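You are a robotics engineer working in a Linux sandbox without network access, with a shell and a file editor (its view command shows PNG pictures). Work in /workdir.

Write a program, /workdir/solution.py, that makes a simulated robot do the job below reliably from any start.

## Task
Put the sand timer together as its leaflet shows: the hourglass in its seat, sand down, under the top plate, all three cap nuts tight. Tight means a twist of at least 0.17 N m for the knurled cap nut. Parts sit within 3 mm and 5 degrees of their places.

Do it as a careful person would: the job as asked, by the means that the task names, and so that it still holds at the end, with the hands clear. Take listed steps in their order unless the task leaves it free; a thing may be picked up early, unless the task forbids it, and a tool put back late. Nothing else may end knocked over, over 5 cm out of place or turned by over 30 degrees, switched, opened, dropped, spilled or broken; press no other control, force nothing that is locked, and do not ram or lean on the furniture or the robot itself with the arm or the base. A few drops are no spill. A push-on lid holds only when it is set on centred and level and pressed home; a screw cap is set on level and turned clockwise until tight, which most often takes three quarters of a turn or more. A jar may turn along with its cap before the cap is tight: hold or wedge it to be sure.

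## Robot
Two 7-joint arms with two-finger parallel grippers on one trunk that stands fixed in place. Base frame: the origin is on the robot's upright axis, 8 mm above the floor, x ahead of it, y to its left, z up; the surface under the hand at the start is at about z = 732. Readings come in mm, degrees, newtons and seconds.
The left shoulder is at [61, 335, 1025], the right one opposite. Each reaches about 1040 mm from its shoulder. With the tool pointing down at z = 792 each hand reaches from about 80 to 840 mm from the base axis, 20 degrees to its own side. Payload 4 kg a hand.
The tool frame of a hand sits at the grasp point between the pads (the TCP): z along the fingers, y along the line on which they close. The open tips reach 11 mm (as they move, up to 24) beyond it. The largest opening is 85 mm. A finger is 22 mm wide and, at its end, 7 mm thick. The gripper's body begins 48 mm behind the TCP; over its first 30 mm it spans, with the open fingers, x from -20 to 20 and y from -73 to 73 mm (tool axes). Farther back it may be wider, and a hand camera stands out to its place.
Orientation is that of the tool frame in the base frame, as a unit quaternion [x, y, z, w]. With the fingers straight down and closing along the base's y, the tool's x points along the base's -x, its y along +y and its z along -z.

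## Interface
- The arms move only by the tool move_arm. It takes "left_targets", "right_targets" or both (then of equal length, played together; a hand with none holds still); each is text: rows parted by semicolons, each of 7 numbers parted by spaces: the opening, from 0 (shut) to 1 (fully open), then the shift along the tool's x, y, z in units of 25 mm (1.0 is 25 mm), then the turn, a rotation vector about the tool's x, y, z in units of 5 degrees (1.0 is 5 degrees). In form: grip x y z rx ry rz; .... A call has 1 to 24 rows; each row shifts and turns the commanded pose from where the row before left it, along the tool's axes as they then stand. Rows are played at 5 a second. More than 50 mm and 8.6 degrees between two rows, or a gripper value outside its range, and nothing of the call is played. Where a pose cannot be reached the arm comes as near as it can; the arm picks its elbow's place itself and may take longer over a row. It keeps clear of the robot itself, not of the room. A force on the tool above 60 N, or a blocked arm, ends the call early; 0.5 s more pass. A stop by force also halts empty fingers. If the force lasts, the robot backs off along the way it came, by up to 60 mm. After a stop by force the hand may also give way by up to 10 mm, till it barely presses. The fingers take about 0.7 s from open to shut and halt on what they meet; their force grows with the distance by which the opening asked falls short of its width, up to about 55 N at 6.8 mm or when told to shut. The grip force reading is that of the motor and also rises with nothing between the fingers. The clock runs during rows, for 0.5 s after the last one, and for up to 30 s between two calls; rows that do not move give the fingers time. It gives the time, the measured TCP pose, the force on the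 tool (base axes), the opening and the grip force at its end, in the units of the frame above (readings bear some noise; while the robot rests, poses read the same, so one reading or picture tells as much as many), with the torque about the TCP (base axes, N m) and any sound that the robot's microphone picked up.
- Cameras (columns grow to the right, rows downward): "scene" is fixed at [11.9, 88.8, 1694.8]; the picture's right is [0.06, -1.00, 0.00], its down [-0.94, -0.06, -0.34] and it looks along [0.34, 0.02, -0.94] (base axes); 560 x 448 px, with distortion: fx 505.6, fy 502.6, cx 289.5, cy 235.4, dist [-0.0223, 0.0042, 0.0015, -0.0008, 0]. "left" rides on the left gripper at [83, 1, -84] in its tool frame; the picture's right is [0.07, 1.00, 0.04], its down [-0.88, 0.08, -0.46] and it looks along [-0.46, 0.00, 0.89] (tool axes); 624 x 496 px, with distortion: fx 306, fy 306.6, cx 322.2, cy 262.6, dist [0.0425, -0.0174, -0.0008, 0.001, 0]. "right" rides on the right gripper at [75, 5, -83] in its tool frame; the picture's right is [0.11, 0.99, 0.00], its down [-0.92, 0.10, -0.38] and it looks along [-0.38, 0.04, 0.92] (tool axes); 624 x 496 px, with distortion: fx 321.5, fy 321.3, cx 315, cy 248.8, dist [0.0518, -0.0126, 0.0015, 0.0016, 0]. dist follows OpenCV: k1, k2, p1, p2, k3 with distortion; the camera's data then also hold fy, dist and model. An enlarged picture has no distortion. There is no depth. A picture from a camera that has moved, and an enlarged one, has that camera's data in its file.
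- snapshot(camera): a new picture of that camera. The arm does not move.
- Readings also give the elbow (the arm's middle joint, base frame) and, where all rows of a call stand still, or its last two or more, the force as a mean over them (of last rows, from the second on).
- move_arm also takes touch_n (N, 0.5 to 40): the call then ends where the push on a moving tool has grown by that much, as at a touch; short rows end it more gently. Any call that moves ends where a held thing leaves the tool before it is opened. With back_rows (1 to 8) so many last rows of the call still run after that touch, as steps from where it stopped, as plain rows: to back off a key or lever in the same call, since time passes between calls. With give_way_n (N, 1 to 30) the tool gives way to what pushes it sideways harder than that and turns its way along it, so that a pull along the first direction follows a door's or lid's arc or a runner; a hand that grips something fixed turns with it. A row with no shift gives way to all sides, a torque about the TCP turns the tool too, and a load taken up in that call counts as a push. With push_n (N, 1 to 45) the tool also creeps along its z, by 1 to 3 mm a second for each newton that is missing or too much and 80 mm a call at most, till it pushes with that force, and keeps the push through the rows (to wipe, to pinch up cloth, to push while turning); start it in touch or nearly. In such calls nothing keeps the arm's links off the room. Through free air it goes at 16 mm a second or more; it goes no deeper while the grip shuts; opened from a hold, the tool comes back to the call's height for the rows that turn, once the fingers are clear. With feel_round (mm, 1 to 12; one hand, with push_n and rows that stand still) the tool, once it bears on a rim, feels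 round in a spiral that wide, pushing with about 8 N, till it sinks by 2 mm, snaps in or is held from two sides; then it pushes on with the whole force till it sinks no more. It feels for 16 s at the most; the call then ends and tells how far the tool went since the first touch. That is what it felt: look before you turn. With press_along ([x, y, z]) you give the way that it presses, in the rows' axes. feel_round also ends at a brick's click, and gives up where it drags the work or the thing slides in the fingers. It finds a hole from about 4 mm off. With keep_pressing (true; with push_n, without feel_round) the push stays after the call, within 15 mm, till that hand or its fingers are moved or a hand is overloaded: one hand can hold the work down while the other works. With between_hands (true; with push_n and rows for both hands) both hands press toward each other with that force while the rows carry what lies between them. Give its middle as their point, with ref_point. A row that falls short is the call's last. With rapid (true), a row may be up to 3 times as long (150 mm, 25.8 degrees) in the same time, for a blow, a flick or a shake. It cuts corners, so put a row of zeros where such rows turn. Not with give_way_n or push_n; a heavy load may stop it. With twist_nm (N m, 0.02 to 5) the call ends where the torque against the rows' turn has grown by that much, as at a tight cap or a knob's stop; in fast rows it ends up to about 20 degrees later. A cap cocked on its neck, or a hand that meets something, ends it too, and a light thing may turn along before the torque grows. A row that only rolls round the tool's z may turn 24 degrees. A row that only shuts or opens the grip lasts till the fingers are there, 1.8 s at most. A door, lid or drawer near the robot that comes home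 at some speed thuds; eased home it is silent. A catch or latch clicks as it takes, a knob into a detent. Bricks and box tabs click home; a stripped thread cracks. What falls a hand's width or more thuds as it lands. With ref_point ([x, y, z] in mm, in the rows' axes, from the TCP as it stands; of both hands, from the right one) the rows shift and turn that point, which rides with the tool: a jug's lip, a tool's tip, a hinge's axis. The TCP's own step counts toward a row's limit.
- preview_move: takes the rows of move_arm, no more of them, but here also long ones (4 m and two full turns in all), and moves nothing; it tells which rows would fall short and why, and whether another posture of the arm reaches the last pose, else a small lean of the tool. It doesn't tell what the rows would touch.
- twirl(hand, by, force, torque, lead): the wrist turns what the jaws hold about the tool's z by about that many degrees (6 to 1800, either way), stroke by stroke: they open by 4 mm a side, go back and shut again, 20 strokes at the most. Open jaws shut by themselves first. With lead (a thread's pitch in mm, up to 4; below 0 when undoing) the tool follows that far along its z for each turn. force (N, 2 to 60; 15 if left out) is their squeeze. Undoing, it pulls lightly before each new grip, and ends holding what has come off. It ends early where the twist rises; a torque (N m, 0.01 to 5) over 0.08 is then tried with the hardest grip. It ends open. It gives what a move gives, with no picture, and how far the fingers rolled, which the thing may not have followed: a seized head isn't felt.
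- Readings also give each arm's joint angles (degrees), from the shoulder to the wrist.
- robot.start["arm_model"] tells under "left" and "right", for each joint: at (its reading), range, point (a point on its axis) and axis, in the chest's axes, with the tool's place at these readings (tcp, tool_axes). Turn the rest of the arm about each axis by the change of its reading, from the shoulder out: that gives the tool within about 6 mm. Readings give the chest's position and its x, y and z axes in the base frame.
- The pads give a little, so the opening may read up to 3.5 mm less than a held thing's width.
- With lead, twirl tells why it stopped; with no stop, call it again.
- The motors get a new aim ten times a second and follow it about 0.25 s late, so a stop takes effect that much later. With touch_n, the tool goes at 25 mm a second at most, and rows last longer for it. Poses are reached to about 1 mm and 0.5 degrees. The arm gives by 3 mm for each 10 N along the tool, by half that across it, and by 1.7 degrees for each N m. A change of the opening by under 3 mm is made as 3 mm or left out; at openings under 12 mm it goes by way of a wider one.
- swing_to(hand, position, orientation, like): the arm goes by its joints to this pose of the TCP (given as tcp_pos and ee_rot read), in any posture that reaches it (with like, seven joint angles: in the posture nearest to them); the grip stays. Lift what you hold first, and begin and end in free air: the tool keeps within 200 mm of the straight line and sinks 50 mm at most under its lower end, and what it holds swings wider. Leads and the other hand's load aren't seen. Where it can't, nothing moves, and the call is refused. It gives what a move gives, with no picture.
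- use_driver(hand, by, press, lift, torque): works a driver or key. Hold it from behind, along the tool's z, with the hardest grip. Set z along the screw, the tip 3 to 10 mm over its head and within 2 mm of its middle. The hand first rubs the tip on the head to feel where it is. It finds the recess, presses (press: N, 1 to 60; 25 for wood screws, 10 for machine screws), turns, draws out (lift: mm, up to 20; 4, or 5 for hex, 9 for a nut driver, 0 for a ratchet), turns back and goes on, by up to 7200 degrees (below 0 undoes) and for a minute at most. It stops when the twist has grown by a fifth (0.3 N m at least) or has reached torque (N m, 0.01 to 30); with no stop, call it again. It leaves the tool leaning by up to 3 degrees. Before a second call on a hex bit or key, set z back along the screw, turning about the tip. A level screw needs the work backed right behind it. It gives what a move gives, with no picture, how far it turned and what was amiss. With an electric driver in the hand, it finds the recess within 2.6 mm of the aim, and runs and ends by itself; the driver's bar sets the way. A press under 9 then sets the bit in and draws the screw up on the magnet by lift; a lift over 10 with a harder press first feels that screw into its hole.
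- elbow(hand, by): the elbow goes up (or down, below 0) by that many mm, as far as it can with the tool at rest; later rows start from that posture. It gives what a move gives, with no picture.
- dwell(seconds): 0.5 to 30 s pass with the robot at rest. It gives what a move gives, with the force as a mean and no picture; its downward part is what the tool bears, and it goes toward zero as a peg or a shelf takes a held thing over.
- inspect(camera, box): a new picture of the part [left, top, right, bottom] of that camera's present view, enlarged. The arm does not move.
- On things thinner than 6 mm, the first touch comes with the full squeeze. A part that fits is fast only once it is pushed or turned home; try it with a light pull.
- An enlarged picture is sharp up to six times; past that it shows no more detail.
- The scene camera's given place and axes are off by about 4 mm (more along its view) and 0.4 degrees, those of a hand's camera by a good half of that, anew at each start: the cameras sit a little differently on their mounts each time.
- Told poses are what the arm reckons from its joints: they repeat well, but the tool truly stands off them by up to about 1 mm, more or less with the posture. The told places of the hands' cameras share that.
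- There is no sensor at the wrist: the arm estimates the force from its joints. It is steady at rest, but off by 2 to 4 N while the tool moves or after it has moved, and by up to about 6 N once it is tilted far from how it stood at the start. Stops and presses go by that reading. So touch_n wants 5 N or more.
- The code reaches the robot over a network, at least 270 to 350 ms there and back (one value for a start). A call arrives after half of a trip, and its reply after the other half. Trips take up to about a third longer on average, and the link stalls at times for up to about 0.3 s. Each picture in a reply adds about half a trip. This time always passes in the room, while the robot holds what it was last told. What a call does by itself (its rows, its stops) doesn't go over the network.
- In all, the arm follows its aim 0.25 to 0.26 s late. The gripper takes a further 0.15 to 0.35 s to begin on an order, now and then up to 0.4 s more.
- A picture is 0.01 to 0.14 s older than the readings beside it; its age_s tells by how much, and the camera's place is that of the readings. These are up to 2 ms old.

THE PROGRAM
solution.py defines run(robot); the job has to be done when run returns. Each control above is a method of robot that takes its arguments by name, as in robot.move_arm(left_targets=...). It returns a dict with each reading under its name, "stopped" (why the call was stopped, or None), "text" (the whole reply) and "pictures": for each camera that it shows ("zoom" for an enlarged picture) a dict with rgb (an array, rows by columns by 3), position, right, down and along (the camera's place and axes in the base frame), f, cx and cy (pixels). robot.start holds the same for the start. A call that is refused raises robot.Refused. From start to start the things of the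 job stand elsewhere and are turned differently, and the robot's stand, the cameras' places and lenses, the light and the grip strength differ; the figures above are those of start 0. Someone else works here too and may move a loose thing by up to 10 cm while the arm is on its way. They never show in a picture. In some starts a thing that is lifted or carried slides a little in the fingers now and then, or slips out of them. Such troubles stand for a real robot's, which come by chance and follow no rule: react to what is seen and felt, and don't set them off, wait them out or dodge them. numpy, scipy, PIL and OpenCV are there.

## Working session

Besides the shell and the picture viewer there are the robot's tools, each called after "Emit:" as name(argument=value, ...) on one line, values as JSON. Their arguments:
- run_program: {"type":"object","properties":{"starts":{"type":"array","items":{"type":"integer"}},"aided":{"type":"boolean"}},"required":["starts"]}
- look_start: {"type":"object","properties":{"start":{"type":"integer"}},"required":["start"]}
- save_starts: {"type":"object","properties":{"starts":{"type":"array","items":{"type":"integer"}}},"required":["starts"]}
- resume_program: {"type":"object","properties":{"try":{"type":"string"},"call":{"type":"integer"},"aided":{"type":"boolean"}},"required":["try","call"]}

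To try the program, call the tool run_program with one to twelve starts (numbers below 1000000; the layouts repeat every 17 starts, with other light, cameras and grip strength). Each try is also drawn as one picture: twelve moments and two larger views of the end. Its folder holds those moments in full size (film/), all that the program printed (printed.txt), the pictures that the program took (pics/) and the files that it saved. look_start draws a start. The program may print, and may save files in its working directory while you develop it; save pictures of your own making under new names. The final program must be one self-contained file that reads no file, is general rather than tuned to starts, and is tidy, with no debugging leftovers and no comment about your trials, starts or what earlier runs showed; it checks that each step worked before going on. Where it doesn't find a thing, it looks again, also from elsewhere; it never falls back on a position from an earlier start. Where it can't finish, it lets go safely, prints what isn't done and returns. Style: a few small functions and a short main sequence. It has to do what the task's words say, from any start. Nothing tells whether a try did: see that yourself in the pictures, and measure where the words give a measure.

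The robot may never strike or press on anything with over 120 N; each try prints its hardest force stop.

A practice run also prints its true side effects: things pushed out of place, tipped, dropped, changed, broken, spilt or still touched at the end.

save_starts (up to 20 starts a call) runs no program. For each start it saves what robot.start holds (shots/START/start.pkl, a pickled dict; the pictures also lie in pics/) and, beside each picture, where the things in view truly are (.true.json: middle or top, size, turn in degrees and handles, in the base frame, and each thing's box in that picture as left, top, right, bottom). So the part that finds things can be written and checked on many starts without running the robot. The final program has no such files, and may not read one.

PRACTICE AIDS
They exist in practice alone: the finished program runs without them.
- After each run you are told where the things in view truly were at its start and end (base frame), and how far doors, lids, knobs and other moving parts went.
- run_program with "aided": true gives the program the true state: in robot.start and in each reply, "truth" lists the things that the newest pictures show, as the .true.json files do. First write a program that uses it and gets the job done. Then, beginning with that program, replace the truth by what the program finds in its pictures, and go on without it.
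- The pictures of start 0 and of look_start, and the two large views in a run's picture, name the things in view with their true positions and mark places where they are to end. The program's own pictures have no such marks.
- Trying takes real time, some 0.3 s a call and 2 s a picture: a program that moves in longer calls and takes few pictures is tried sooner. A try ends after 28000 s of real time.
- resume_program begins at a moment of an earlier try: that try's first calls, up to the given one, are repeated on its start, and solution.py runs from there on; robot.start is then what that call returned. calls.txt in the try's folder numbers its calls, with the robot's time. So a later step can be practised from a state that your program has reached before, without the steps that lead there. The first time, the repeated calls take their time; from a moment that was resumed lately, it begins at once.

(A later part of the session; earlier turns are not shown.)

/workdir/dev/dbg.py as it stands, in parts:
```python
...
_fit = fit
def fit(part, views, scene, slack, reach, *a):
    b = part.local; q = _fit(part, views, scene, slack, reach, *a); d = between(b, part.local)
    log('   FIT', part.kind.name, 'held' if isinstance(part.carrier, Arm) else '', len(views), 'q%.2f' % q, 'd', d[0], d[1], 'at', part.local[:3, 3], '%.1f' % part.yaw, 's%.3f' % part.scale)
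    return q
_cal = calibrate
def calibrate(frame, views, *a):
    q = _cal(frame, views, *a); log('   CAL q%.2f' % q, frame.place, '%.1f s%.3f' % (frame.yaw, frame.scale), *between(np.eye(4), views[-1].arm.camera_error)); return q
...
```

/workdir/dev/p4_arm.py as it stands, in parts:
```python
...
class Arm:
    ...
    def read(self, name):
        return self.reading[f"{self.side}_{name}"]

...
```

```bash
cd /workdir && cat dev/dbg.py && cat dev/build.sh dev/lg.sh && wc -l dev/p*.py && ls runs | tail -20
```

```text
# ======== debugging wrapper (development only)
import pickle, time, traceback
_run = run
def log(*a):
    with open('log.txt', 'a') as f: f.write(' '.join(map(str, a)) + '\n')
_fit = fit
def fit(part, views, scene, slack, reach, *a):
    b = part.local; q = _fit(part, views, scene, slack, reach, *a); d = between(b, part.local)
    log('   FIT', part.kind.name, 'held' if isinstance(part.carrier, Arm) else '', len(views), 'q%.2f' % q, 'd', d[0], d[1], 'at', part.local[:3, 3], '%.1f' % part.yaw, 's%.3f' % part.scale)
    return q
_cal = calibrate
def calibrate(frame, views, *a):
    q = _cal(frame, views, *a); log('   CAL q%.2f' % q, frame.place, '%.1f s%.3f' % (frame.yaw, frame.scale), *between(np.eye(4), views[-1].arm.camera_error)); return q
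_creep, _feel = Arm.creep, Arm.feel
def creep(self, *poses):
    for p in poses:
        _creep(self, p); self.last = p; log('   ERR', *between(p, self.pose))
def feel(self, depth):
    _feel(self, depth); log('   FEEL', *between(self.last, self.pose))
Arm.creep, Arm.feel = creep, feel
_print = print
def print(*a): log('PRINT', *a); _print(*a)
class Spy:
    def __init__(s, robot):
        s.r = robot; s.start = robot.start; s.Refused = robot.Refused; s.rec = [('start', {}, s.slim(robot.start))]
    def slim(s, r):
        r = dict(r); r['pictures'] = {c: {k: (v if k != 'rgb' else int(np.asarray(v).sum())) for k, v in p.items()} for c, p in r.get('pictures', {}).items()}
        return r
    def __getattr__(s, name):
        def call(**kw):
            who = [f.name for f in traceback.extract_stack()[:-1]]
            who = '>'.join(w for w in dict.fromkeys(who[len(who) - who[::-1].index('run'):]) if not w.startswith('<') and w not in ('attempt', 'move', 'install', 'fetch'))
            try: r = getattr(s.r, name)(**kw)
            except s.Refused as e:
                s.rec.append((name, kw, str(e))); log(len(s.rec) - 1, who, name, 'REFUSED', e); raise
            s.rec.append((name, kw, s.slim(r)))
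            side = kw.get('hand') or ('left' if 'left_targets' in kw else 'right')
            extra = [l[:150].replace("the force on the tool changed by as much as was asked; the commanded pose now lies on the row's line, as far along as", 'TOUCH') for l in r['text'].split('\n') if not l.startswith(('left_', 'right_', 'chest', 't:', 'right joints', 'left joints'))]
            if 't' in r:
                g = lambda k: r[side + '_' + k]
                R = Rotation.from_quat(g('ee_rot')).as_matrix()
                log(len(s.rec) - 1, who, side[0], 't%.0f' % r['t'], g('tcp_pos'), 'h%.1f l%.1f' % (wrap(heading_of(R)), np.degrees(np.arctan2(R[2, 0], -R[2, 2]))), 'F', g('wrist_force'), 'w', g('gripper_width'), g('grip_force'), 'q7', g('joint angles')[6], 'ez', g('elbow')[2], *extra)
            else: log(len(s.rec) - 1, who, name, *(extra if name == 'preview_move' else []))
            return r
        return call
def run(robot):
    np.set_printoptions(precision=2, suppress=True, linewidth=200)
    spy = Spy(robot); t = time.time()
    try: _run(spy)
    finally:
        log('real', time.time() - t, 'cpu', time.process_time())
        pickle.dump(spy.rec, open('rec.pkl', 'wb'))
#!/bin/bash
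cd /workdir && cat dev/p[0-9]*.py "$@" > solution.py && python3 -c "import ast;ast.parse(open('solution.py').read())" && wc -l solution.py
#!/bin/bash
grep -v "inspect$\|snapshot$" /workdir/runs/$1/log.txt | sed 's/  */ /g; s/\[ /[/g; s/ \]/]/g'
   83 dev/p0_head.py
   96 dev/p1_models.py
   54 dev/p2_view.py
  157 dev/p3_vision.py
  114 dev/p4_arm.py
  124 dev/p5_bench.py
  109 dev/p6_handling.py
  183 dev/p7_steps.py
  920 total
014_start18
014_start19
014_start21
014_start22
014_start24
014_start25
014_start26
014_start28
014_start30
014_start31
014_start32
014_start33
015_start0
015_start1
015_start3
016_start3
016_start34
016_start35
016_start47
016_start49
```

```bash
cd /workdir && cat dev/p0*.py dev/p1*.py dev/p2*.py dev/p3*.py
```

```text
"""Assemble the sand timer: hourglass into its seat, top plate on, three cap nuts tight.

Lengths are in mm and angles in degrees. Poses are 4 x 4 matrices in the base frame.
"""
import itertools
from dataclasses import dataclass

import cv2
import numpy as np
from numpy.linalg import inv, norm
from scipy.ndimage import distance_transform_edt, gaussian_filter1d, map_coordinates, uniform_filter1d
from scipy.spatial.transform import Rotation

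TABLE_GUESS = 740.0    # where the search begins; the true height is measured
TIP = 23.5             # the nearly shut fingertips lie this far beyond the TCP
WRIST = 309.0          # the wrist's centre lies this far behind the TCP
FULL_OPEN = 85.0
CRUISE = 245.0         # TCP height over the table that clears the frame
TOUCH, BUMP = 6, 10    # N: a touch that is looked for, and one that is not expected
TIGHT = 0.25           # N m, with a margin over the 0.17 asked for
PITCH = 0.8
UP = np.array([0.0, 0.0, 1.0])


class Trouble(Exception):
    """A step did not go as planned."""


# ---------------------------------------------------------------- geometry

def toward(angle):
    return np.array([np.cos(np.radians(angle)), np.sin(np.radians(angle)), 0.0])


def bearing(vector):
    return np.degrees(np.arctan2(vector[1], vector[0]))


def apart(points, place):
    """Level distance."""
    return norm((points - place)[..., :2], axis=-1)


def wrap(angle, period=360.0):
    return (angle + period / 2) % period - period / 2


def rigid(shift=(0, 0, 0), turn=(0, 0, 0)):
    pose = np.eye(4)
    pose[:3, :3] = Rotation.from_rotvec(turn, degrees=True).as_matrix()
    pose[:3, 3] = shift
    return pose


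def apply(pose, points):
    return np.asarray(points, float) @ pose[:3, :3].T + pose[:3, 3]


def between(first, second):
    """Shift and turn that lead from one pose to another, in the axes of the first."""
    step = inv(first) @ second
    return step[:3, 3], Rotation.from_matrix(step[:3, :3]).as_rotvec(degrees=True)


def raised(pose, by):
    return rigid(UP * by) @ pose


def at_height(pose, z):
    return raised(pose, z - pose[2, 3])


def backed(pose, by):
    return pose @ rigid((0, 0, -by))


def hand_pose(point, heading, lean=0.0):
    """Fingers down, camera on the side of `heading`; `lean` swings the fingers that way."""
    return rigid(point, UP * heading) @ rigid(turn=(180, 0, 0)) @ rigid(turn=(0, lean, 0))


def heading_of(pose):
    return bearing(pose[:3, 1]) + 90


# ---------------------------------------------------------------- models

def lathe(*profile, at=(0, 0)):
    """A convex solid as its level circles (x, y, z, radius), from pairs of height and radius."""
    return [(at[0], at[1], z, radius) for z, radius in profile]


def plate_arm(angle):
    corners = [out * toward(angle) + side * toward(angle + 90) for out in (18, 43) for side in (-2, 2)]
    return [circle for at in corners for circle in lathe((0, 7.5), (11.6, 7.5), (12.6, 6.5), at=at)]


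def rings(circles, count):
    ring = np.array([toward(angle) for angle in np.arange(count) * 360 / count])
    return np.vstack([(x, y, z) + radius * ring for x, y, z, radius in circles])


@dataclass(eq=False)
class Kind:
    """A kind of part at scale 1, with its origin at the middle of its underside."""
    name: str
    pieces: list           # convex solids of wood, brass or sand
    sections: tuple        # heights at which it is told from other things
    three_fold: bool       # else it is round
    width: float = 0       # between the fingers
    grasps: tuple = ()     # where the fingertips may go
    sink: float = 0        # how far it goes down onto or into its place
    glass: tuple = ()      # clear solids, which matter only as obstacles

    def __post_init__(self):
        self.outlines = [rings(piece, 48) for piece in self.pieces]
        self.surface = np.vstack([rings(np.linspace(low, high, 2 + int(norm(np.subtract(high, low)) / 8)), 16)
                                  for piece in (*self.pieces, *self.glass) for low, high in zip(piece, piece[1:])])


POST_ANGLES = (0, 120, 240)
POSTS = [40 * toward(angle) for angle in POST_ANGLES]
SEAT, WAIST, SHOULDER, PLATE_TOP, STUD_TIP = 12.4, 77.0, 138.7, 151.3, 159.0

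FRAME = Kind("frame", [lathe((3, 53.3), (13.5, 53.3), (17.2, 49))]
             + [lathe((17, 4.5), (SHOULDER, 4.5), at=post) for post in POSTS]
             + [lathe((SHOULDER, 2.35), (157.3, 2.35), (STUD_TIP, 1), at=post) for post in POSTS],
             sections=(9, 9, 60, 90, 120), three_fold=True, width=9.0)
HOURGLASS = Kind("hourglass", [lathe((118.8, 13.5), (128.7, 13.5), (130, 12.7)), lathe((0, 13.5), (11, 13.5)),
                               lathe((11, 12), (18, 18.4), (26.2, 20.7), (28.7, 21.1))],
                 sections=(25, 124), three_fold=False, width=26.2, grasps=(UP * 119.5,), sink=4.8,
                 glass=(lathe((11, 13), (30, 22), (45, 18), (65, 4)), lathe((65, 4), (85, 18), (100, 22), (119, 13))))
PLATE = Kind("top plate", [lathe((0, 22.2), (11.6, 22.2), (12.6, 21.2))] + [plate_arm(angle) for angle in POST_ANGLES],
             sections=(6,), three_fold=True, width=19.2, grasps=tuple(post + UP * 2.5 for post in POSTS),
             sink=STUD_TIP - SHOULDER)
NUT = Kind("cap nut", [lathe((0, 6.7), (3.3, 10.65), (12, 10.65), (15, 5.8), (16.3, 0.1))],
           sections=(8,), three_fold=False, width=20.6, grasps=(UP * 3,), sink=3)


@dataclass(eq=False)
class Part:
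    kind: Kind
    local: np.ndarray       # its pose on its carrier, or in the base frame if it has none
    scale: float = 1.0
    carrier: object = None  # the arm that holds it, or the frame that it sits on

    @property
    def pose(self):
        return self.carrier.pose @ self.local if self.carrier else self.local

    @property
    def place(self):
        return self.pose[:3, 3]

    @property
    def yaw(self):
        return bearing(self.pose[:3, 0])

    def at(self, points):
        return apply(self.pose, self.scale * np.asarray(points))

    def hand_to(self, carrier):
        self.local = inv(carrier.pose) @ self.pose if carrier else self.pose
        self.carrier = carrier


def hand_boxes(opening):
    """The hand as boxes (middle, half size) in the tool frame. Its camera sees the first seven."""
    fingers = [((0, side * (opening / 2 + y), z), half) for side in (1, -1) for y, z, half in
               ((3.8, 2.5, (11, 3.8, 21)), (6.5, -3, (11, 6.5, 15)), (15, -32, (19, 15, 14)))]
    return np.array(fingers + [((0, 0, -65), (20, 68, 20)), ((0, 0, -170), (25, 38, 95)), ((0, 0, -170), (38, 25, 95)),
                               ((24, 0, -103), (79, 20, 25)), ((58, 0, -155), (22, 48, 20)), ((0, 0, -310), (50, 50, 55))])


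def clearance(poses, opening, points):
    """How near the hand comes to the points in any of these poses."""
    boxes = hand_boxes(opening)
    local = np.vstack([apply(inv(pose), points) for pose in poses])
    return norm(np.maximum(abs(local[:, None] - boxes[:, 0]) - boxes[:, 1], 0), axis=-1).min()
# ---------------------------------------------------------------- pictures

def table_colour(rgb):
    """The table is the greenest of the large, lit surfaces."""
    pixels = rgb[::4, ::4].reshape(-1, 3)
    lit = pixels[pixels.min(1) >= 0.5 * np.percentile(pixels.min(1), 85)] + 1
    tint = lit[:, 1] / lit[:, 0]
    return np.median(lit[tint >= np.percentile(tint, 60)], 0)


class View:
    """One picture of a hand's camera, with where the camera and the hand stood."""

    def __init__(self, picture, arm):
        self.arm, self.tool, self.opening = arm, arm.pose, arm.width
        self.rgb = np.asarray(picture["rgb"], np.float32)
        self.colour = self.rgb / table_colour(self.rgb)
        self.excess = self.colour @ np.float32([1, -0.5, -0.5])
        self.warmth = self.excess / np.maximum(self.colour.sum(-1) + 0.3, 1.5)
        self.told = np.eye(4)
        self.told[:3] = np.transpose([picture[k] for k in ("right", "down", "along", "position")])
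        self.focal = np.array([picture["f"], picture.get("fy", picture["f"])])
        self.centre = np.array([picture["cx"], picture["cy"]])
        self.dist = picture.get("dist", np.zeros(5))
        self.size = np.array(self.rgb.shape[1::-1])
        self.solid = np.where(self.cover([]), np.nan, np.clip((self.warmth - 0.04) / 0.06, 0, 1))

    def project(self, points):
        local = apply(inv(self.told @ self.arm.camera_error), points)
        depth = np.maximum(local[..., 2], 0.4 * np.hypot(local[..., 0], local[..., 1]) + 1)
        x, y = local[..., 0] / depth, local[..., 1] / depth
        k1, k2, p1, p2, _ = self.dist
        r2 = np.minimum(x * x + y * y, 2.5)
        gain = 1 + k1 * r2 + k2 * r2 * r2 + 2 * (p1 * y + p2 * x)
        return np.stack([x * gain + p2 * r2, y * gain + p1 * r2], -1) * self.focal + self.centre



    def sample(self, image, pixels):
        """The image at these pixels; nan outside."""
        return map_coordinates(image, [pixels[..., 1], pixels[..., 0]], np.float32, order=1, cval=np.nan)

    def pixels_per_mm(self, point):
        return self.focal[0] / norm(point - self.told[:3, 3])

    def cover(self, parts):
        """1 where the picture shows the hand or one of these parts."""
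        corners = np.array(list(itertools.product((-1, 1), repeat=3)))
        clouds = [apply(self.tool, middle + corners * (half + 1)) for middle, half in hand_boxes(self.opening)[:7]]
        clouds += [part.at(cloud) for part in parts for cloud in part.kind.outlines]
        mask = np.zeros(self.warmth.shape, np.uint8)
        for cloud in clouds:
            cv2.fillConvexPoly(mask, cv2.convexHull(self.project(cloud).round().astype(np.int32)), 1)
        return mask


# ---------------------------------------------------------------- measuring

def silhouette(part, view):
    """Evenly spaced model points on the outlines of a part's pieces, with their normals in the picture."""
    spacing = max(3.0, 1.2 * view.pixels_per_mm(part.place))
    points, normals = [], []
    for cloud in part.kind.outlines:
        pixels = view.project(part.at(cloud))
        hull = cv2.convexHull(pixels.astype(np.float32), returnPoints=False)[:, 0]
        hull = np.append(hull, hull[0])
        edges = np.diff(pixels[hull], axis=0)
        lengths = norm(edges, axis=1) + 1e-9
        ends = np.append(0, np.cumsum(lengths))
        marks = np.arange(0, ends[-1], spacing)
        points.append(np.transpose([np.interp(marks, ends, axis) for axis in cloud[hull].T]))
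        normals.append((edges[:, ::-1] * (1, -1) / lengths[:, None])[np.searchsorted(ends, marks, "right") - 1])
    return np.vstack(points), np.vstack(normals)


def match_edges(part, view, cover, reach):
    """Pair the free stretches of a part's outline with warm-to-plain edges within `reach` mm."""
    points, normals = silhouette(part, view)
    pixels, zoom = view.project(part.at(points)), view.pixels_per_mm(part.place)
    free = sum(view.sample(cover, pixels + out * normals) for out in (2.5, 3 + 1.5 * zoom)) == 0
    points, normals, pixels = points[free], normals[free], pixels[free]
    span = max(2.5, reach * zoom)
    steps = np.arange(-span - 5, span + 5, 0.5)
    lines = pixels[:, None] + steps[:, None] * normals[:, None]
    slope = -gaussian_filter1d(view.sample(view.excess, lines), 2, order=1)
    warmth = uniform_filter1d(np.nan_to_num(view.sample(view.warmth, lines)), 5)
    inner, outer = np.roll(warmth, 6, 1), np.roll(warmth, -8, 1)
    valid = (abs(steps) <= span) & (outer < 0.07) & (inner > outer + 0.03)
    best = np.argmax(np.nan_to_num(slope) * valid * (2 - (steps / span) ** 2), 1)
    found = valid[np.arange(len(best)), best]
    return points, normals, pixels + steps[best, None] * normals, found, max(0.8, 0.3 * zoom)


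def adjust(change, slack, parts, views, scene, reach):
    """Find the change, of about `slack` in size, that lays the parts' outlines on the pictures' edges.

    Gives the share of the outline that then has an edge under it.
    """
    def misfit(amount):
        change(amount * slack)
        return np.concatenate([((view.project(part.at(points)) - edges) * normals).sum(1) / tolerance
                               for part, view, points, normals, edges, _, tolerance in pairs])

    amount, unit = np.zeros(len(slack)), np.eye(len(slack))
    for radius in np.geomspace(reach, 1.2, 6):
        covers = [view.cover(scene) for view in views]
        pairs = [(part, view, *match_edges(part, view, cover, radius))
                 for part in parts for view, cover in zip(views, covers)]
        found = np.concatenate([pair[5] for pair in pairs])
        error, step = misfit(amount), np.zeros(len(slack))
        slopes = np.transpose([misfit(amount + 0.001 * nudge) - error for nudge in unit]) / 0.001
        for softness in (radius, radius, radius / 2, radius / 2, 1, 1):
            weight = 0.1 * found / (1 + ((error + slopes @ step) / max(softness, 1)) ** 2)
            step = -np.linalg.solve(slopes.T * weight @ slopes + unit, slopes.T * weight @ error + amount)
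        amount += step
        error = misfit(amount)
    return np.sum(found & (abs(error) < 2.5)) / max(len(error), 12)


def moved(pose, change):
    return pose @ rigid(change[:3], change[3:6])


def fit(part, views, scene, slack, reach, resize=False):
    """Refine a part's pose; `slack` is the doubt in its three shifts and three turns."""
    def change(by):
        part.local, part.scale = moved(pose, by), scale + by[6]

    pose, scale = part.local, part.scale
    riders = [other for other in scene if other.carrier is part]
    return adjust(change, (*slack, 0.05 * resize), [part] + riders, views, scene, reach)


def calibrate(frame, views, known=False):
    """Find how the cameras sit on the hands, and with it the frame's pose and size unless they are known."""
    def change(by):
        frame.local, frame.scale = moved(pose, by), scale + by[6]
        for arm, error, part in zip(arms, errors, by[7:].reshape(-1, 6)):
            arm.camera_error = moved(error, part)

    arms = list({view.arm.side: view.arm for view in views}.values())
    pose, scale, errors = frame.local, frame.scale, [arm.camera_error for arm in arms]
    slack = ((0,) * 7 if known else (10, 10, 10, 0, 0, 10, 0.05)) + (1.5, 1.5, 2.5, 0.2, 0.2, 0.2) * len(arms)
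    return adjust(change, slack, [frame], views, [frame], 5)


# ---------------------------------------------------------------- searching the table

CELL = 2.5
LEAFLET_SLOPE = 1.96
LEAFLET_FACE = [(z / LEAFLET_SLOPE, y, z) for y in range(-240, 241, 15) for z in range(0, 271, 15)]
GRID = np.stack(np.meshgrid(np.arange(150, 950, CELL), np.arange(-500, 500, CELL), 0, indexing="ij"), -1)[:, :, 0]


def layer(views, z):
    """How surely each cell of the grid holds something warm at this height: most views have to agree."""
    seen = np.sort([view.sample(view.solid, view.project(GRID + UP * z)) for view in views], 0)
    count = np.isfinite(seen).sum(0)
    return np.nan_to_num(np.take_along_axis(seen, count[None] // 4, 0)[0]) * (count > 1)


def stencil(part, height):
    """A filter that answers to the part's section at this height with nothing warm around it."""
    inside = np.zeros((61, 61), np.float32)
    for cloud in part.kind.outlines:
        points = part.at(cloud)
        if points[:, 2].min() < height < points[:, 2].max():
            corners = ((points[:, 1::-1] / CELL + 30) * 8).round().astype(np.int32)
            cv2.fillConvexPoly(inside, cv2.convexHull(corners), 1, shift=3)
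    distance = distance_transform_edt(1 - inside) * CELL
    around, inside = (distance > 2.5) & (distance < 9), cv2.blur(inside, (3, 3)) ** 3
    return inside / inside.sum() - around / around.sum()


def search(kind, views, frame, allowed):
    """The likeliest poses of a kind of part on the frame's table, best first."""
    table, scale = frame.place[2], frame.scale
    heights = table + scale * np.array(kind.sections)
    layers = [layer(views, z) for z in heights]
    guesses = [Part(kind, rigid(UP * table, UP * yaw), scale) for yaw in range(0, 120, 6 if kind.three_fold else 120)]
    scores = allowed * np.mean([[cv2.filter2D(cells, -1, stencil(guess, z)) for guess in guesses]
                                for cells, z in zip(layers, heights)], 0)
    for _ in range(10):
        which, *cell = np.unravel_index(scores.argmax(), scores.shape)
        place = GRID[tuple(cell)]
        yield Part(kind, rigid(place) @ guesses[which].pose, scale)
        scores[:, apart(GRID, place) < 16] = 0


def find_leaflet(views, table, allowed):
    """The middle of the leaflet's front edge, with x pointing into it, from the drawings on its sloping face."""
    drawings = np.sqrt(sum(np.roll(layer(views, table + z) * allowed, -round(z / LEAFLET_SLOPE / CELL), 0)
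                           for z in range(20, 180, 15)))
    offsets = GRID[:161, :161] - GRID[80, 80]
    yaws, scores = range(-30, 31, 2), []
    for yaw in yaws:
        across, along = (offsets @ toward(yaw) / 10) ** 2, abs(offsets @ toward(yaw + 90))
        scores.append(cv2.filter2D(drawings, -1, (1 - across) * np.exp(-across / 2) * np.clip((200 - along) / 80, 0, 1)))
    which, *cell = np.unravel_index(np.argmax(scores), np.shape(scores))
    return rigid(GRID[tuple(cell)] + UP * table, UP * yaws[which])


def free_room(views, table):
    """For each cell, the distance to the nearest one that does not look like bare table."""
    bare, seen = 0, 0
    for view in views:
        colour = cv2.blur(view.colour, (3, 3))
        plain = (np.ptp(colour, axis=-1) < 0.06) & (abs(colour.mean(-1) - 1) < 0.45)
        sample = view.sample(plain + 0 * view.solid, view.project(GRID + UP * table))
        bare, seen = bare + np.nan_to_num(sample), seen + np.isfinite(sample)
    return CELL * distance_transform_edt(cv2.blur(bare / (seen + 0.5), (3, 3)) > 0.4)
```

```bash
cd /workdir && cat dev/p4*.py dev/p5*.py
```

```text
# ---------------------------------------------------------------- arms

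class Arm:
    """One arm with its gripper and camera."""

    def __init__(self, robot, side):
        start = robot.start
        self.robot, self.side, self.reading = robot, side, start
        self.sign = 1 if side == "left" else -1
        self.shoulder = np.add(start["chest position"], start["arm_model"][side]["point"][1])
        self.aim, self.opening = self.pose, FULL_OPEN
        self.camera_error = np.eye(4)
        self.first_view = View(start["pictures"][side], self)
        self.mount = inv(self.pose) @ self.first_view.told

    def read(self, name):
        return self.reading[f"{self.side}_{name}"]

    @property
    def pose(self):
        return rigid(self.read("tcp_pos"), Rotation.from_quat(self.read("ee_rot")).as_rotvec(degrees=True))

    @property
    def width(self):
        return self.read("gripper_width")

    def stretch(self, pose):
        """From the shoulder to the wrist."""
        return apply(pose, (0, 0, -WRIST)) - self.shoulder

    def twist(self, pose):
        """Roughly how far the last joint stands from its middle."""
        return wrap(heading_of(pose) - bearing(self.stretch(pose)))

    def likes(self, pose, twist=125):
        return 285 < norm(self.stretch(pose)) < 712 and abs(self.twist(pose)) <= twist

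    def rows(self, poses, step, turn):
        """Rows along straight legs through the poses, turning the way that the wrist allows."""
        now, rows = self.aim, []
        joint = -self.sign * self.read("joint angles")[6]
        twist = joint + wrap(self.twist(now) - joint)
        for goal in poses:
            spin = wrap(heading_of(goal) - heading_of(now))
            twist += spin - wrap(bearing(self.stretch(goal)) - bearing(self.stretch(now)))
            if abs(spin) > 5:
                spin, twist = spin + wrap(twist) - twist, wrap(twist)
            begin, shift = now, goal[:3, 3] - now[:3, 3]
            tilt = between(rigid(turn=UP * spin) @ begin, goal)[1]
            count = int(max(norm(shift) / step, np.hypot(spin, norm(tilt)) / turn)) + 1
            for part in np.arange(1, count + 1) / count:
                after = rigid(turn=UP * spin * part) @ begin @ rigid(turn=tilt * part)
                after[:3, 3] = begin[:3, 3] + shift * part
                move, rotate = between(now, after)
                rows.append(" ".join(f"{v:.5f}" for v in (self.opening / FULL_OPEN, *move / 25, *rotate / 5)))
                now = after
        return rows

    def reaches(self, *poses):
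        rows = "; ".join(self.rows(poses, 250, 45))
        return "short" not in self.robot.preview_move(**{f"{self.side}_targets": rows})["text"]

    def move(self, *poses, step=35.0, touch=None):
        """Go through the poses. With `touch` (N), stop at a touch and tell whether there was one."""
        rows = self.rows(poses, step, 8.2)
        options = {"touch_n": touch} if touch else {}
        for first in range(0, len(rows), 24):
            text = "; ".join(rows[first:first + 24])
            self.reading = self.robot.move_arm(**{f"{self.side}_targets": text}, **options)
            why = self.reading["stopped"]
            if why or "out of reach" in self.reading["text"]:
                self.aim = self.pose
                if touch and why and "as was asked" in why:
                    return True
                raise Trouble(f"the {self.side} arm did not arrive: {why or 'out of reach'}")
        self.aim = poses[-1]
        return False

    def creep(self, *poses):
        """Go slowly through the poses, each leg making up for the error that the last one left."""
        for pose in poses:
            aim = pose @ inv(self.pose) @ self.aim
            if self.move(backed(aim, 5), backed(aim, 2.5), aim, step=5, touch=BUMP):
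                raise Trouble(f"the {self.side} hand met something on its way")

    def feel(self, depth):
        """Go straight down until something is touched."""
        if not self.move(raised(self.aim, -depth), step=1.5, touch=TOUCH):
            raise Trouble(f"the {self.side} hand felt nothing under it")

    def screw(self, angle):
        """Turn what lies between the jaws clockwise. Tells whether it came tight."""
        self.reading = self.robot.twirl(hand=self.side, by=angle, force=20, torque=TIGHT, lead=PITCH)
        self.aim, self.opening = self.pose, self.width
        return "rose to the torque asked" in self.reading["text"]

    def jaws(self, opening):
        self.opening = opening
        self.move(*[self.aim] * 3)

    def snapshot(self):
        return View(self.robot.snapshot(camera=self.side)["pictures"][self.side], self)

    def close_up(self, points):
        """An enlarged picture that takes in the points."""
        lens = self.first_view
        pixels = lens.project(apply(lens.tool @ inv(self.pose), points))
        low, high = (np.clip(v, 0, lens.size) for v in (pixels.min(0), pixels.max(0)))
        half = lens.size / 2 * np.clip(np.max((high - low + 36) / lens.size), 1 / 6, 0.98)
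        middle = np.clip((low + high) / 2, half, lens.size - half)
        box = [int(round(v)) for v in (*(middle - half), *(middle + half))]
        return View(self.robot.inspect(camera=self.side, box=box)["pictures"]["zoom"], self)




# ---------------------------------------------------------------- the bench

class Bench:
    """What is known of the arms, the parts and their surroundings."""

    def __init__(self, robot):
        self.arms = [Arm(robot, "left"), Arm(robot, "right")]
        self.worker, self.helper = self.arms
        self.parts = [Part(kind, rigid(UP * TABLE_GUESS)) for kind in (FRAME, HOURGLASS, PLATE, NUT, NUT, NUT)]
        self.frame, self.hourglass, self.plate, *self.nuts = self.parts
        self.views = self.leaflet = self.room = None
        self.measured, self.seated = False, []

    @property
    def table(self):
        return self.frame.place[2]

    def load(self, arm):
        return next((part for part in self.parts if part.carrier is arm), None)

    def obstacles(self, but=None):
        return np.vstack([apply(self.leaflet, LEAFLET_FACE)]
                         + [part.at(part.kind.surface) for part in self.parts if part is not but])

    def above(self, pose):
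        return at_height(pose, max(pose[2, 3], self.table + CRUISE))

    def approach(self, pose):
        """The way down to a pose, ending along its fingers."""
        return [at_height(backed(pose, 90), self.table + CRUISE), backed(pose, 80), backed(pose, 40), pose]


def travel(bench, arm, goal):
    arm.move(bench.above(arm.aim), bench.above(goal))


def park(bench, arm):
    travel(bench, arm, hand_pose((380, arm.sign * 520, TABLE_GUESS + 340), arm.sign * 60))


def locate(bench, arm, part, slack=None, reach=6):
    """Take a close look at a part and correct its pose."""
    before, view = part.local, arm.close_up(part.at(part.kind.surface))
    if fit(part, [view], bench.parts, slack or (4, 4, 0, 0, 0, 4 * part.kind.three_fold), reach) < 0.6:
        part.local = before
        raise Trouble(f"the {part.kind.name} is not where it was expected")
    return view


def find_parts(bench):
    """Find the frame, the leaflet and the loose parts in the survey's views."""
    views, frame = bench.views, bench.frame
    for trial in search(FRAME, views, frame, True):
        if fit(trial, views, [trial], (10, 10, 0 if bench.measured else 10, 0, 0, 10), 10, not bench.measured) > 0.6:
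            break
    else:
        raise Trouble("the frame was not found")
    frame.local, frame.scale = rigid(trial.place, UP * (frame.yaw + wrap(trial.yaw - frame.yaw, 120))), trial.scale
    if not bench.measured:
        calibrate(frame, views)
    allowed = apart(GRID, frame.place) > 55 * frame.scale
    bench.leaflet, bench.room = find_leaflet(views, bench.table, allowed & (GRID[..., 0] > 450)), free_room(views, bench.table)
    under = apply(inv(bench.leaflet), GRID)
    allowed &= (under[..., 0] < 0) | (abs(under[..., 1]) > 240)
    for kind in (HOURGLASS, PLATE, NUT):
        guesses = search(kind, views, frame, allowed.copy())
        wanted = [part for part in bench.parts if part.kind is kind and part not in bench.seated]
        for part in sorted(wanted, key=lambda part: part.carrier is frame):
            for trial in guesses:
                if fit(trial, views, [frame, trial], (5, 5, 0, 0, 0, 8 * kind.three_fold), 5) > 0.85:
                    part.local, part.scale, part.carrier = trial.local, trial.scale, None
                    break
            else:
                if not part.carrier:
                    raise Trouble(f"a {kind.name} was not found")
            allowed &= apart(GRID, part.place) > apart(part.at(kind.surface), part.place).max()


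def survey(bench):
    """Look over the table with both hands; where something is missing, from more places."""
    bench.views = []
    for stations in STATIONS:
        park(bench, bench.arms[1])
        for arm in bench.arms:
            arm.opening = FULL_OPEN
            for x, y, heading in stations:
                travel(bench, arm, hand_pose((x, arm.sign * y, TABLE_GUESS + 335), arm.sign * heading))
                bench.views.append(arm.snapshot())
            park(bench, arm)
        try:
            return find_parts(bench)
        except Trouble:
            if stations is STATIONS[-1]:
                raise


STATIONS = (((360, 320, 90), (340, 120, 75), (560, 120, 75), (580, 320, 90)),
            ((470, 440, 90), (300, 200, 40), (450, 10, 20), (610, 220, 20)))


def measure(bench):
    """Let the nearer hand look at the frame from all round, and fix all heights by a touch on a stud."""
    frame = bench.frame
    bench.worker, bench.helper = sorted(bench.arms, key=lambda arm: apart(arm.shoulder, frame.place))
    arm = bench.worker
    outward, views = bearing(frame.place - arm.shoulder), []
    for turn, height in ((115, 150), (0, 150), (-120, 150), (-120, 55), (0, 55), (115, 55)):
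        over = frame.at(UP * STUD_TIP) + UP * height
        arm.move(hand_pose(over - 25 * toward(outward + arm.sign * turn * (height < 100)), outward + arm.sign * turn))
        views.append(locate(bench, arm, frame))
    if calibrate(frame, views) < 0.8:
        raise Trouble("the views of the frame do not agree")
    on_stud = hand_pose(frame.at(POSTS[0] + UP * STUD_TIP) + UP * TIP + 3.5 * toward(outward + 90), outward)
    arm.opening = 0
    travel(bench, arm, on_stud)
    arm.creep(raised(on_stud, 14))
    arm.feel(26)
    frame.local = raised(frame.local, arm.pose[2, 3] - on_stud[2, 3])
    calibrate(frame, views + [view for view in bench.views if view.arm is bench.helper], known=True)
    for part in bench.parts:
        part.local, part.scale = at_height(part.local, bench.table), frame.scale
    bench.measured = True
```

```bash
cd /workdir && cat dev/p6*.py dev/p7*.py
```

```text
# ---------------------------------------------------------------- handling

def plan_grasp(bench, part):
    """An arm and a pose for taking a part: the worker from straight above, wherever that is clear."""
    points, options = bench.obstacles(but=part), []
    if part.kind.three_fold:
        grips = [(point, part.yaw + angle + 180) for point, angle in zip(part.kind.grasps, POST_ANGLES)]
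    else:
        grips = [(part.kind.grasps[0], heading) for heading in range(0, 360, 15)]
    for lean, arm in itertools.product((0, 15, -15, 30), (bench.worker, bench.helper)):
        for point, heading in grips:
            pose = backed(hand_pose(part.at(point) + UP * (5 + abs(lean) / 6), heading, lean), TIP - 5)
            way = bench.approach(pose)
            if all(arm.likes(each, 145) for each in way):
                room = clearance(way, part.kind.width * part.scale + 18, points)
                options.append((min(room, 30) - abs(arm.twist(pose)) / 40, room, arm, pose))
        options.sort(key=lambda option: -option[0])
        if options and options[0][1] > 9:
            break
    if not options or options[0][1] < 2:
        raise Trouble(f"there is no clear way to the {part.kind.name}")
    return options[0][2:]


def check_width(arm, kind, scale):
    if abs(arm.width - kind.width * scale) > 2.5:
        raise Trouble(f"the {arm.side} hand has no proper hold of the {kind.name}")


def check_hold(bench, arm, part):
    """See how the part lies in the fingers."""
    check_width(arm, part.kind, part.scale)
    slack = {HOURGLASS: (2, 1, 0.5, 1, 3, 0), PLATE: (2, 1, 0.5, 0.5, 1, 1), NUT: (2, 1, 0, 0, 0, 0)}
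    locate(bench, arm, part, slack[part.kind], reach=4)


def pick(bench, arm, part, pose):
    """Take a part, looking at it twice more on the way, and lift it a little."""
    turn = heading_of(pose) + 180 - part.yaw
    part.local = part.pose @ rigid(turn=UP * (turn - wrap(turn, 120) * part.kind.three_fold))
    grip = inv(part.pose) @ pose
    arm.opening = part.kind.width * part.scale + 18
    travel(bench, arm, bench.approach(pose)[0])
    locate(bench, arm, part, reach=8)
    arm.creep(*bench.approach(part.pose @ grip)[1:3])
    locate(bench, arm, part)
    arm.creep(*[backed(part.pose @ grip, gap) for gap in (20, 6, 0)])
    arm.jaws(0)
    check_width(arm, part.kind, part.scale)
    part.hand_to(arm)
    arm.move(backed(arm.aim, 50), step=10)
    check_hold(bench, arm, part)


def carry(bench, arm, goal):
    """Bring a held part over a pose. The hourglass stays low and passes between the posts."""
    part, frame = bench.load(arm), bench.frame
    if part.kind is not HOURGLASS:
        return travel(bench, arm, goal)
    start, end = part.place, (goal @ part.local)[:3, 3]
    inside = [apart(point, frame.place) < 60 for point in (start, end)]
    first, last = (bearing(point - frame.place) for point in (start, end))
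    if inside[0]:
        first = last - wrap(last - frame.yaw - 60, 120)
    elif inside[1]:
        last = first - wrap(first - frame.yaw - 60, 120)
    ring = [frame.place + 85 * frame.scale * toward(first + turn) for turn in np.linspace(0, wrap(last - first), 7)]
    height = bench.table + 50 * frame.scale
    arm.move(*[rigid((*(point - end)[:2], height - end[2])) @ goal for point in (start, *ring, ring[-1], end)], step=12)


def let_go(bench, arm):
    """Open a little and leave along the fingers."""
    arm.jaws(min(arm.width + 11, FULL_OPEN))
    depth = bench.table + CRUISE - arm.pose[2, 3]
    arm.move(backed(arm.aim, np.clip(depth, 0, 90)), step=8)


def set_down(bench, arm):
    """Stand a held part on bare table, where the worker can take it from straight above."""
    part, frame = bench.load(arm), bench.frame
    upright = rigid(UP * bench.table, UP * part.yaw) @ inv(part.local)
    room = np.minimum(bench.room, apart(GRID, frame.place) - 90)
    reach = [norm(GRID + arm.stretch(pose), axis=-1) for pose in (upright, bench.above(upright))]
    usable = (abs(apart(GRID, bench.worker.shoulder) - 465) < 135) & (reach[0] > 300) & (reach[1] < 700)
    score = np.where(usable, np.minimum(room, 80) - apart(GRID, part.place) / 20, -np.inf)
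    cell = np.unravel_index(score.argmax(), score.shape)
    goal = rigid(GRID[cell]) @ upright
    carry(bench, arm, goal)
    arm.creep(raised(goal, 20))
    arm.feel(35)
    part.carrier, part.local = None, at_height(part.pose, bench.table)
    let_go(bench, arm)


def fetch(bench, part):
    """Get a part into the worker's upright hand, first moving it nearer if need be."""
    for _ in range(2):
        arm, pose = plan_grasp(bench, part)
        if arm is bench.helper:
            park(bench, bench.worker)
        pick(bench, arm, part, pose)
        if arm is bench.worker and pose[2, 2] < -0.999:
            return
        set_down(bench, arm)
        park(bench, bench.helper)
    raise Trouble(f"the {part.kind.name} could not be brought within reach")


# ---------------------------------------------------------------- the steps

def mount(bench, part, seat):
    """Lower the held part to `seat` on the frame, feeling round for the place where it sinks."""
    arm, frame = bench.worker, bench.frame
    sink = part.kind.sink * part.scale

    def hand(x=0.0, y=0.0, z=0.0):
        return frame.pose @ seat @ rigid((x, y, sink + z)) @ inv(part.local)

    def look():
        arm.move(at_height(arm.aim, hand(z=24)[2, 3]), hand(x=55 * (part.kind is PLATE), z=24), step=10)
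        locate(bench, arm, frame)
        check_hold(bench, arm, part)

    def sunk(x, y):
        arm.creep(*[hand(x, y, z) for z in (17, 11)])
        arm.feel(sink + 16)
        return hand()[2, 3] - arm.pose[2, 3]

    locate(bench, arm, frame)
    if part.kind is not PLATE:
        look()
        part.local = part.local @ rigid(UP * sunk(0, 4.3 * part.scale))
    for x, y in ((0, 0), (1.3, 0), (-1.3, 0), (0, 1.3), (0, -1.3), (2.6, 0), (-2.6, 0)):
        look()
        if sunk(x, y) > max(0.6 * sink, sink - 4):
            break
    else:
        raise Trouble(f"the {part.kind.name} does not go into its place")
    part.carrier, part.local = frame, seat
    let_go(bench, arm)


def install(bench, part, put):
    """Fetch a part, put it on the frame and see that it sits right."""
    arm, frame = bench.worker, bench.frame
    if part.carrier is frame:
        travel(bench, arm, hand_pose(frame.place, bearing(frame.place - arm.shoulder)))
    else:
        fetch(bench, part)
        put(bench, part)
    seat = part.local
    locate(bench, arm, frame)
    locate(bench, arm, part)
    shift, turn = between(seat, part.local)
    if norm(shift) > 2.5 or norm(turn) > 3:
        part.local = seat
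        raise Trouble(f"the {part.kind.name} does not sit right")
    if part.kind is not PLATE:
        part.local = seat
    bench.seated.append(part)


def handiest(bench, part, seats):
    """Of seats that differ only by a turn, the one that leaves the wrist least twisted."""
    return min(seats, key=lambda seat: abs(bench.worker.twist(bench.frame.pose @ seat @ inv(part.local))))


def put_hourglass(bench, glass):
    arm, frame = bench.worker, bench.frame
    side = bearing(glass.place - frame.place)
    seat = handiest(bench, glass, [rigid(UP * SEAT * frame.scale, UP * (side + turn - frame.yaw)) for turn in (75, -75)])
    lookout = rigid(min(apart(glass.place, frame.place), 190) * toward(side) + UP * 40)
    arm.move(lookout @ frame.pose @ seat @ inv(glass.local), step=12)
    locate(bench, arm, frame)
    check_hold(bench, arm, glass)
    carry(bench, arm, frame.pose @ seat @ inv(glass.local))
    mount(bench, glass, seat)


def put_plate(bench, plate):
    frame = bench.frame
    seat = handiest(bench, plate, [rigid(UP * SHOULDER * frame.scale, UP * turn) for turn in POST_ANGLES])
    carry(bench, bench.worker, frame.pose @ seat @ rigid((55, 0, 0)) @ inv(plate.local))
    mount(bench, plate, seat)


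def put_nut(bench, nut):
    frame, index = bench.frame, bench.nuts.index(nut)
    place = frame.scale * (POSTS[index] + UP * (STUD_TIP - NUT.sink))
    seat = handiest(bench, nut, [rigid(place, UP * (POST_ANGLES[index] + turn)) for turn in range(-90, 91, 15)])
    carry(bench, bench.worker, frame.pose @ seat @ inv(nut.local))
    mount(bench, nut, seat)


def plan_hold(bench, index):
    """The helper's way to another post than this nut's, clear of all that the worker sweeps."""
    arm, frame, options = bench.helper, bench.frame, []
    sweep = frame.at(POSTS[index] + UP * PLATE_TOP) + rings(lathe((3, 30), (44, 52), (70, 72), (104, 106), (150, 106)), 36)
    for other in {0, 1, 2} - {index}:
        post = frame.at(POSTS[other] + UP * WAIST)
        points = bench.obstacles()
        points = np.vstack([points[(apart(points, post) > 6) | (abs(points[:, 2] - post[2]) > 50)], sweep])
        for lean, turn in itertools.product((65, 80), range(-90, 91, 10)):
            pose = backed(hand_pose(post, bearing(frame.place - post) + turn, lean), 13)
            way = bench.approach(pose)
            room = clearance(way[1:], 26, points)
            if room > 2 and all(arm.likes(each) for each in way):
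                options.append((min(room, 12) - abs(turn) / 20 - lean / 5, way))
    for _, way in sorted(options, key=lambda option: -option[0]):
        if arm.reaches(*way):
            return way
    raise Trouble("no post is within the other hand's reach")


def tighten_nut(bench, index):
    """The helper holds the frame by a post while the worker turns the nut down until it is tight."""
    arm, helper, frame, nut = bench.worker, bench.helper, bench.frame, bench.nuts[index]

    def on_nut():
        return backed(hand_pose(nut.at(NUT.grasps[0]), bearing(nut.place - arm.shoulder)), TIP)

    def gap_under_nut():
        arm.opening = NUT.width * nut.scale + 12
        arm.move(raised(arm.aim, 30), raised(on_nut(), 30), step=10)
        locate(bench, arm, frame)
        locate(bench, arm, nut, (0.2, 0.2, 3, 0, 0, 0), reach=3)
        return nut.local[2, 3] - PLATE_TOP * nut.scale

    travel(bench, arm, on_nut())
    locate(bench, arm, frame)
    helper.opening = 26
    way = plan_hold(bench, index)
    helper.move(way[0])
    locate(bench, arm, frame)
    helper.creep(*way[1:])
    helper.jaws(0)
    check_width(helper, FRAME, frame.scale)
    arm.creep(raised(on_nut(), 30))
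    locate(bench, arm, frame)
    for _ in range(8):
        arm.creep(*[raised(on_nut(), gap) for gap in (18, 6, 0)])
        tight = arm.screw(900)
        gap = gap_under_nut()
        if tight:
            break
    let_go(bench, helper)
    park(bench, helper)
    if not tight or gap > 2:
        raise Trouble("the nut does not come down tight on the plate")


def make_safe(bench):
    """Put down what is held, let go of everything else and bring both hands clear."""
    for arm in (bench.worker, bench.helper):
        part = bench.load(arm)
        if part and arm.width > 8:
            set_down(bench, arm)
        else:
            if part:
                part.hand_to(None)
            let_go(bench, arm)
        park(bench, arm)


def attempt(bench, step, *arguments):
    """Do a step; after trouble, look at the whole table anew and try again."""
    for retry in range(4):
        try:
            if retry:
                make_safe(bench)
                survey(bench)
            step(bench, *arguments)
            return True
        except Trouble as trouble:
            print(f"Trouble: {trouble}.")
    return False


def run(robot):
    bench = Bench(robot)
    steps = [("find the parts", survey), ("measure the frame", measure),
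             ("seat the hourglass", install, bench.hourglass, put_hourglass),
             ("put the top plate on", install, bench.plate, put_plate)]
    for index, nut in enumerate(bench.nuts):
        steps += [(f"put nut {index + 1} on", install, nut, put_nut), (f"tighten nut {index + 1}", tighten_nut, index)]
    while steps and attempt(bench, *steps[0][1:]):
        steps.pop(0)
    make_safe(bench)
    print("Not done: " + ", ".join(step[0] for step in steps) + "." if steps else "The sand timer is assembled.")
```

```bash
cd /workdir && python3 - <<'E'
s=open('dev/dbg.py').read()
s=s.replace("def calibrate(frame, views, *a):\n    q = _cal(frame, views, *a)","def calibrate(frame, views, *a, **k):\n    q = _cal(frame, views, *a, **k)")
s=s.replace("def fit(part, views, scene, slack, reach, *a):\n    b = part.local; q = _fit(part, views, scene, slack, reach, *a)","def fit(part, views, scene, slack, reach, *a, **k):\n    b = part.local; q = _fit(part, views, scene, slack, reach, *a, **k)")
open('dev/dbg.py','w').write(s)
E
for s in 3 34 35 47 49; do echo == $s; grep -h "CAL\|FEEL\|ERR" runs/016_start$s/log.txt | sed 's/  */ /g'; tail -3 runs/016_start$s/log.txt | head -1 | cut -c1-200; done; dev/build.sh dev/dbg.py
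```

```text
== 3
 CAL q0.97 [474.43 -16.09 742.7 ] -8.6 s0.985 [-0.89 -0.69 -0.93] [ 0.04 -0.16 0.11]
 CAL q1.00 [474.16 -15.72 743.21] -8.6 s0.997 [-1.12 -1.44 -2.88] [-0.17 -0.14 0.09]
 ERR [ 0.58 -0.21 0.09] [0. 0. 0.15]
 FEEL [ 1.44 -0.68 16.59] [0. 0. 0.15]
36 measure>feel r t85 [512.2, -17.5, 922.7] h37.4 l0.0 F [-0.5, 1.0, 1.1] w 0.0 33.1 q7 -23.3 ez 1309.0 stopped in row 17 (right hand): TOUCH 
== 34
 CAL q0.95 [384.15 69.25 732.19] 49.4 s1.063 [ 0.23 -0.08 0.63] [ 0.04 0.06 -0.08]
 CAL q1.00 [385.43 69.96 733.6 ] 49.3 s1.064 [ 0.28 -0.98 -2.71] [0.01 0.29 0.15]
 ERR [-0.21 0.72 0.3 ] [ 0.11 -0.04 -0.43]
 FEEL [ 0.4 0.36 14.9 ] [ 0.11 -0.04 -0.43]
35 measure>feel l t80 [415.5, 104.4, 925.4] h-39.0 l-0.0 F [1.2, 0.1, 0.0] w 0.0 30.0 q7 -0.8 ez 1411.0 stopped in row 14 (left hand): TOUCH t
== 35
 CAL q0.97 [484.87 -50.95 734.26] -0.3 s0.950 [-0.54 -0.22 0.18] [ 0.01 -0.08 0.15]
 CAL q0.99 [484.83 -50. 732.64] -0.4 s0.958 [-1.12 0.33 0.77] [ 0.04 -0.06 0.24]
 ERR [ 0.53 -0.65 0.51] [ 0. 0. -0.02]
 FEEL [ 0.97 -0.59 13.91] [-0.11 -0.03 -0.02]
36 measure>feel r t86 [521.7, -46.3, 908.6] h33.7 l-0.0 F [0.1, 0.3, 0.2] w 0.0 66.1 q7 -31.4 ez 1278.9 stopped in row 14 (right hand): TOUCH 
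== 47
 CAL q0.99 [366.34 -63.42 744.87] 21.0 s1.022 [ 0.49 0.16 -0.69] [ 0.05 -0.03 0.04]
 CAL q0.99 [365.24 -63.01 743.24] 21.0 s1.026 [ 1.7 1.77 -0.16] [ 0.25 -0.04 0.07]
 ERR [ 0.7 0.68 -0.27] [ 0.11 0.04 -0.02]
 FEEL [ 1.37 0.08 13.73] [ 0.11 0.04 -0.02]
36 measure>feel r t85 [402.3, -44.8, 930.2] h41.7 l0.0 F [0.8, 0.6, 1.5] w 0.0 67.2 q7 -18.2 ez 1387.8 stopped in row 14 (right hand): TOUCH 
== 49
 CAL q0.99 [ 632.35 -172.93 738.78] -27.7 s1.018 [-1.05 0.09 1.49] [-0.06 -0.02 0.01]
 CAL q1.00 [ 631.04 -171.76 740.06] -28.2 s1.017 [-0.7 0.84 2.73] [-0.13 -0.07 0.39]
 ERR [ 0.2 0.58 -0.39] [ 0.23 0.03 -0.13]
 FEEL [ 0.48 -0.06 9.31] [ 0.23 0.03 -0.13]
36 measure>feel r t81 [666.4, -187.4, 929.9] h15.7 l0.0 F [-0.4, -0.9, 0.6] w 0.0 44.6 q7 -19.5 ez 1251.0 stopped in row 11 (right hand): TOUCH 
974 solution.py
```

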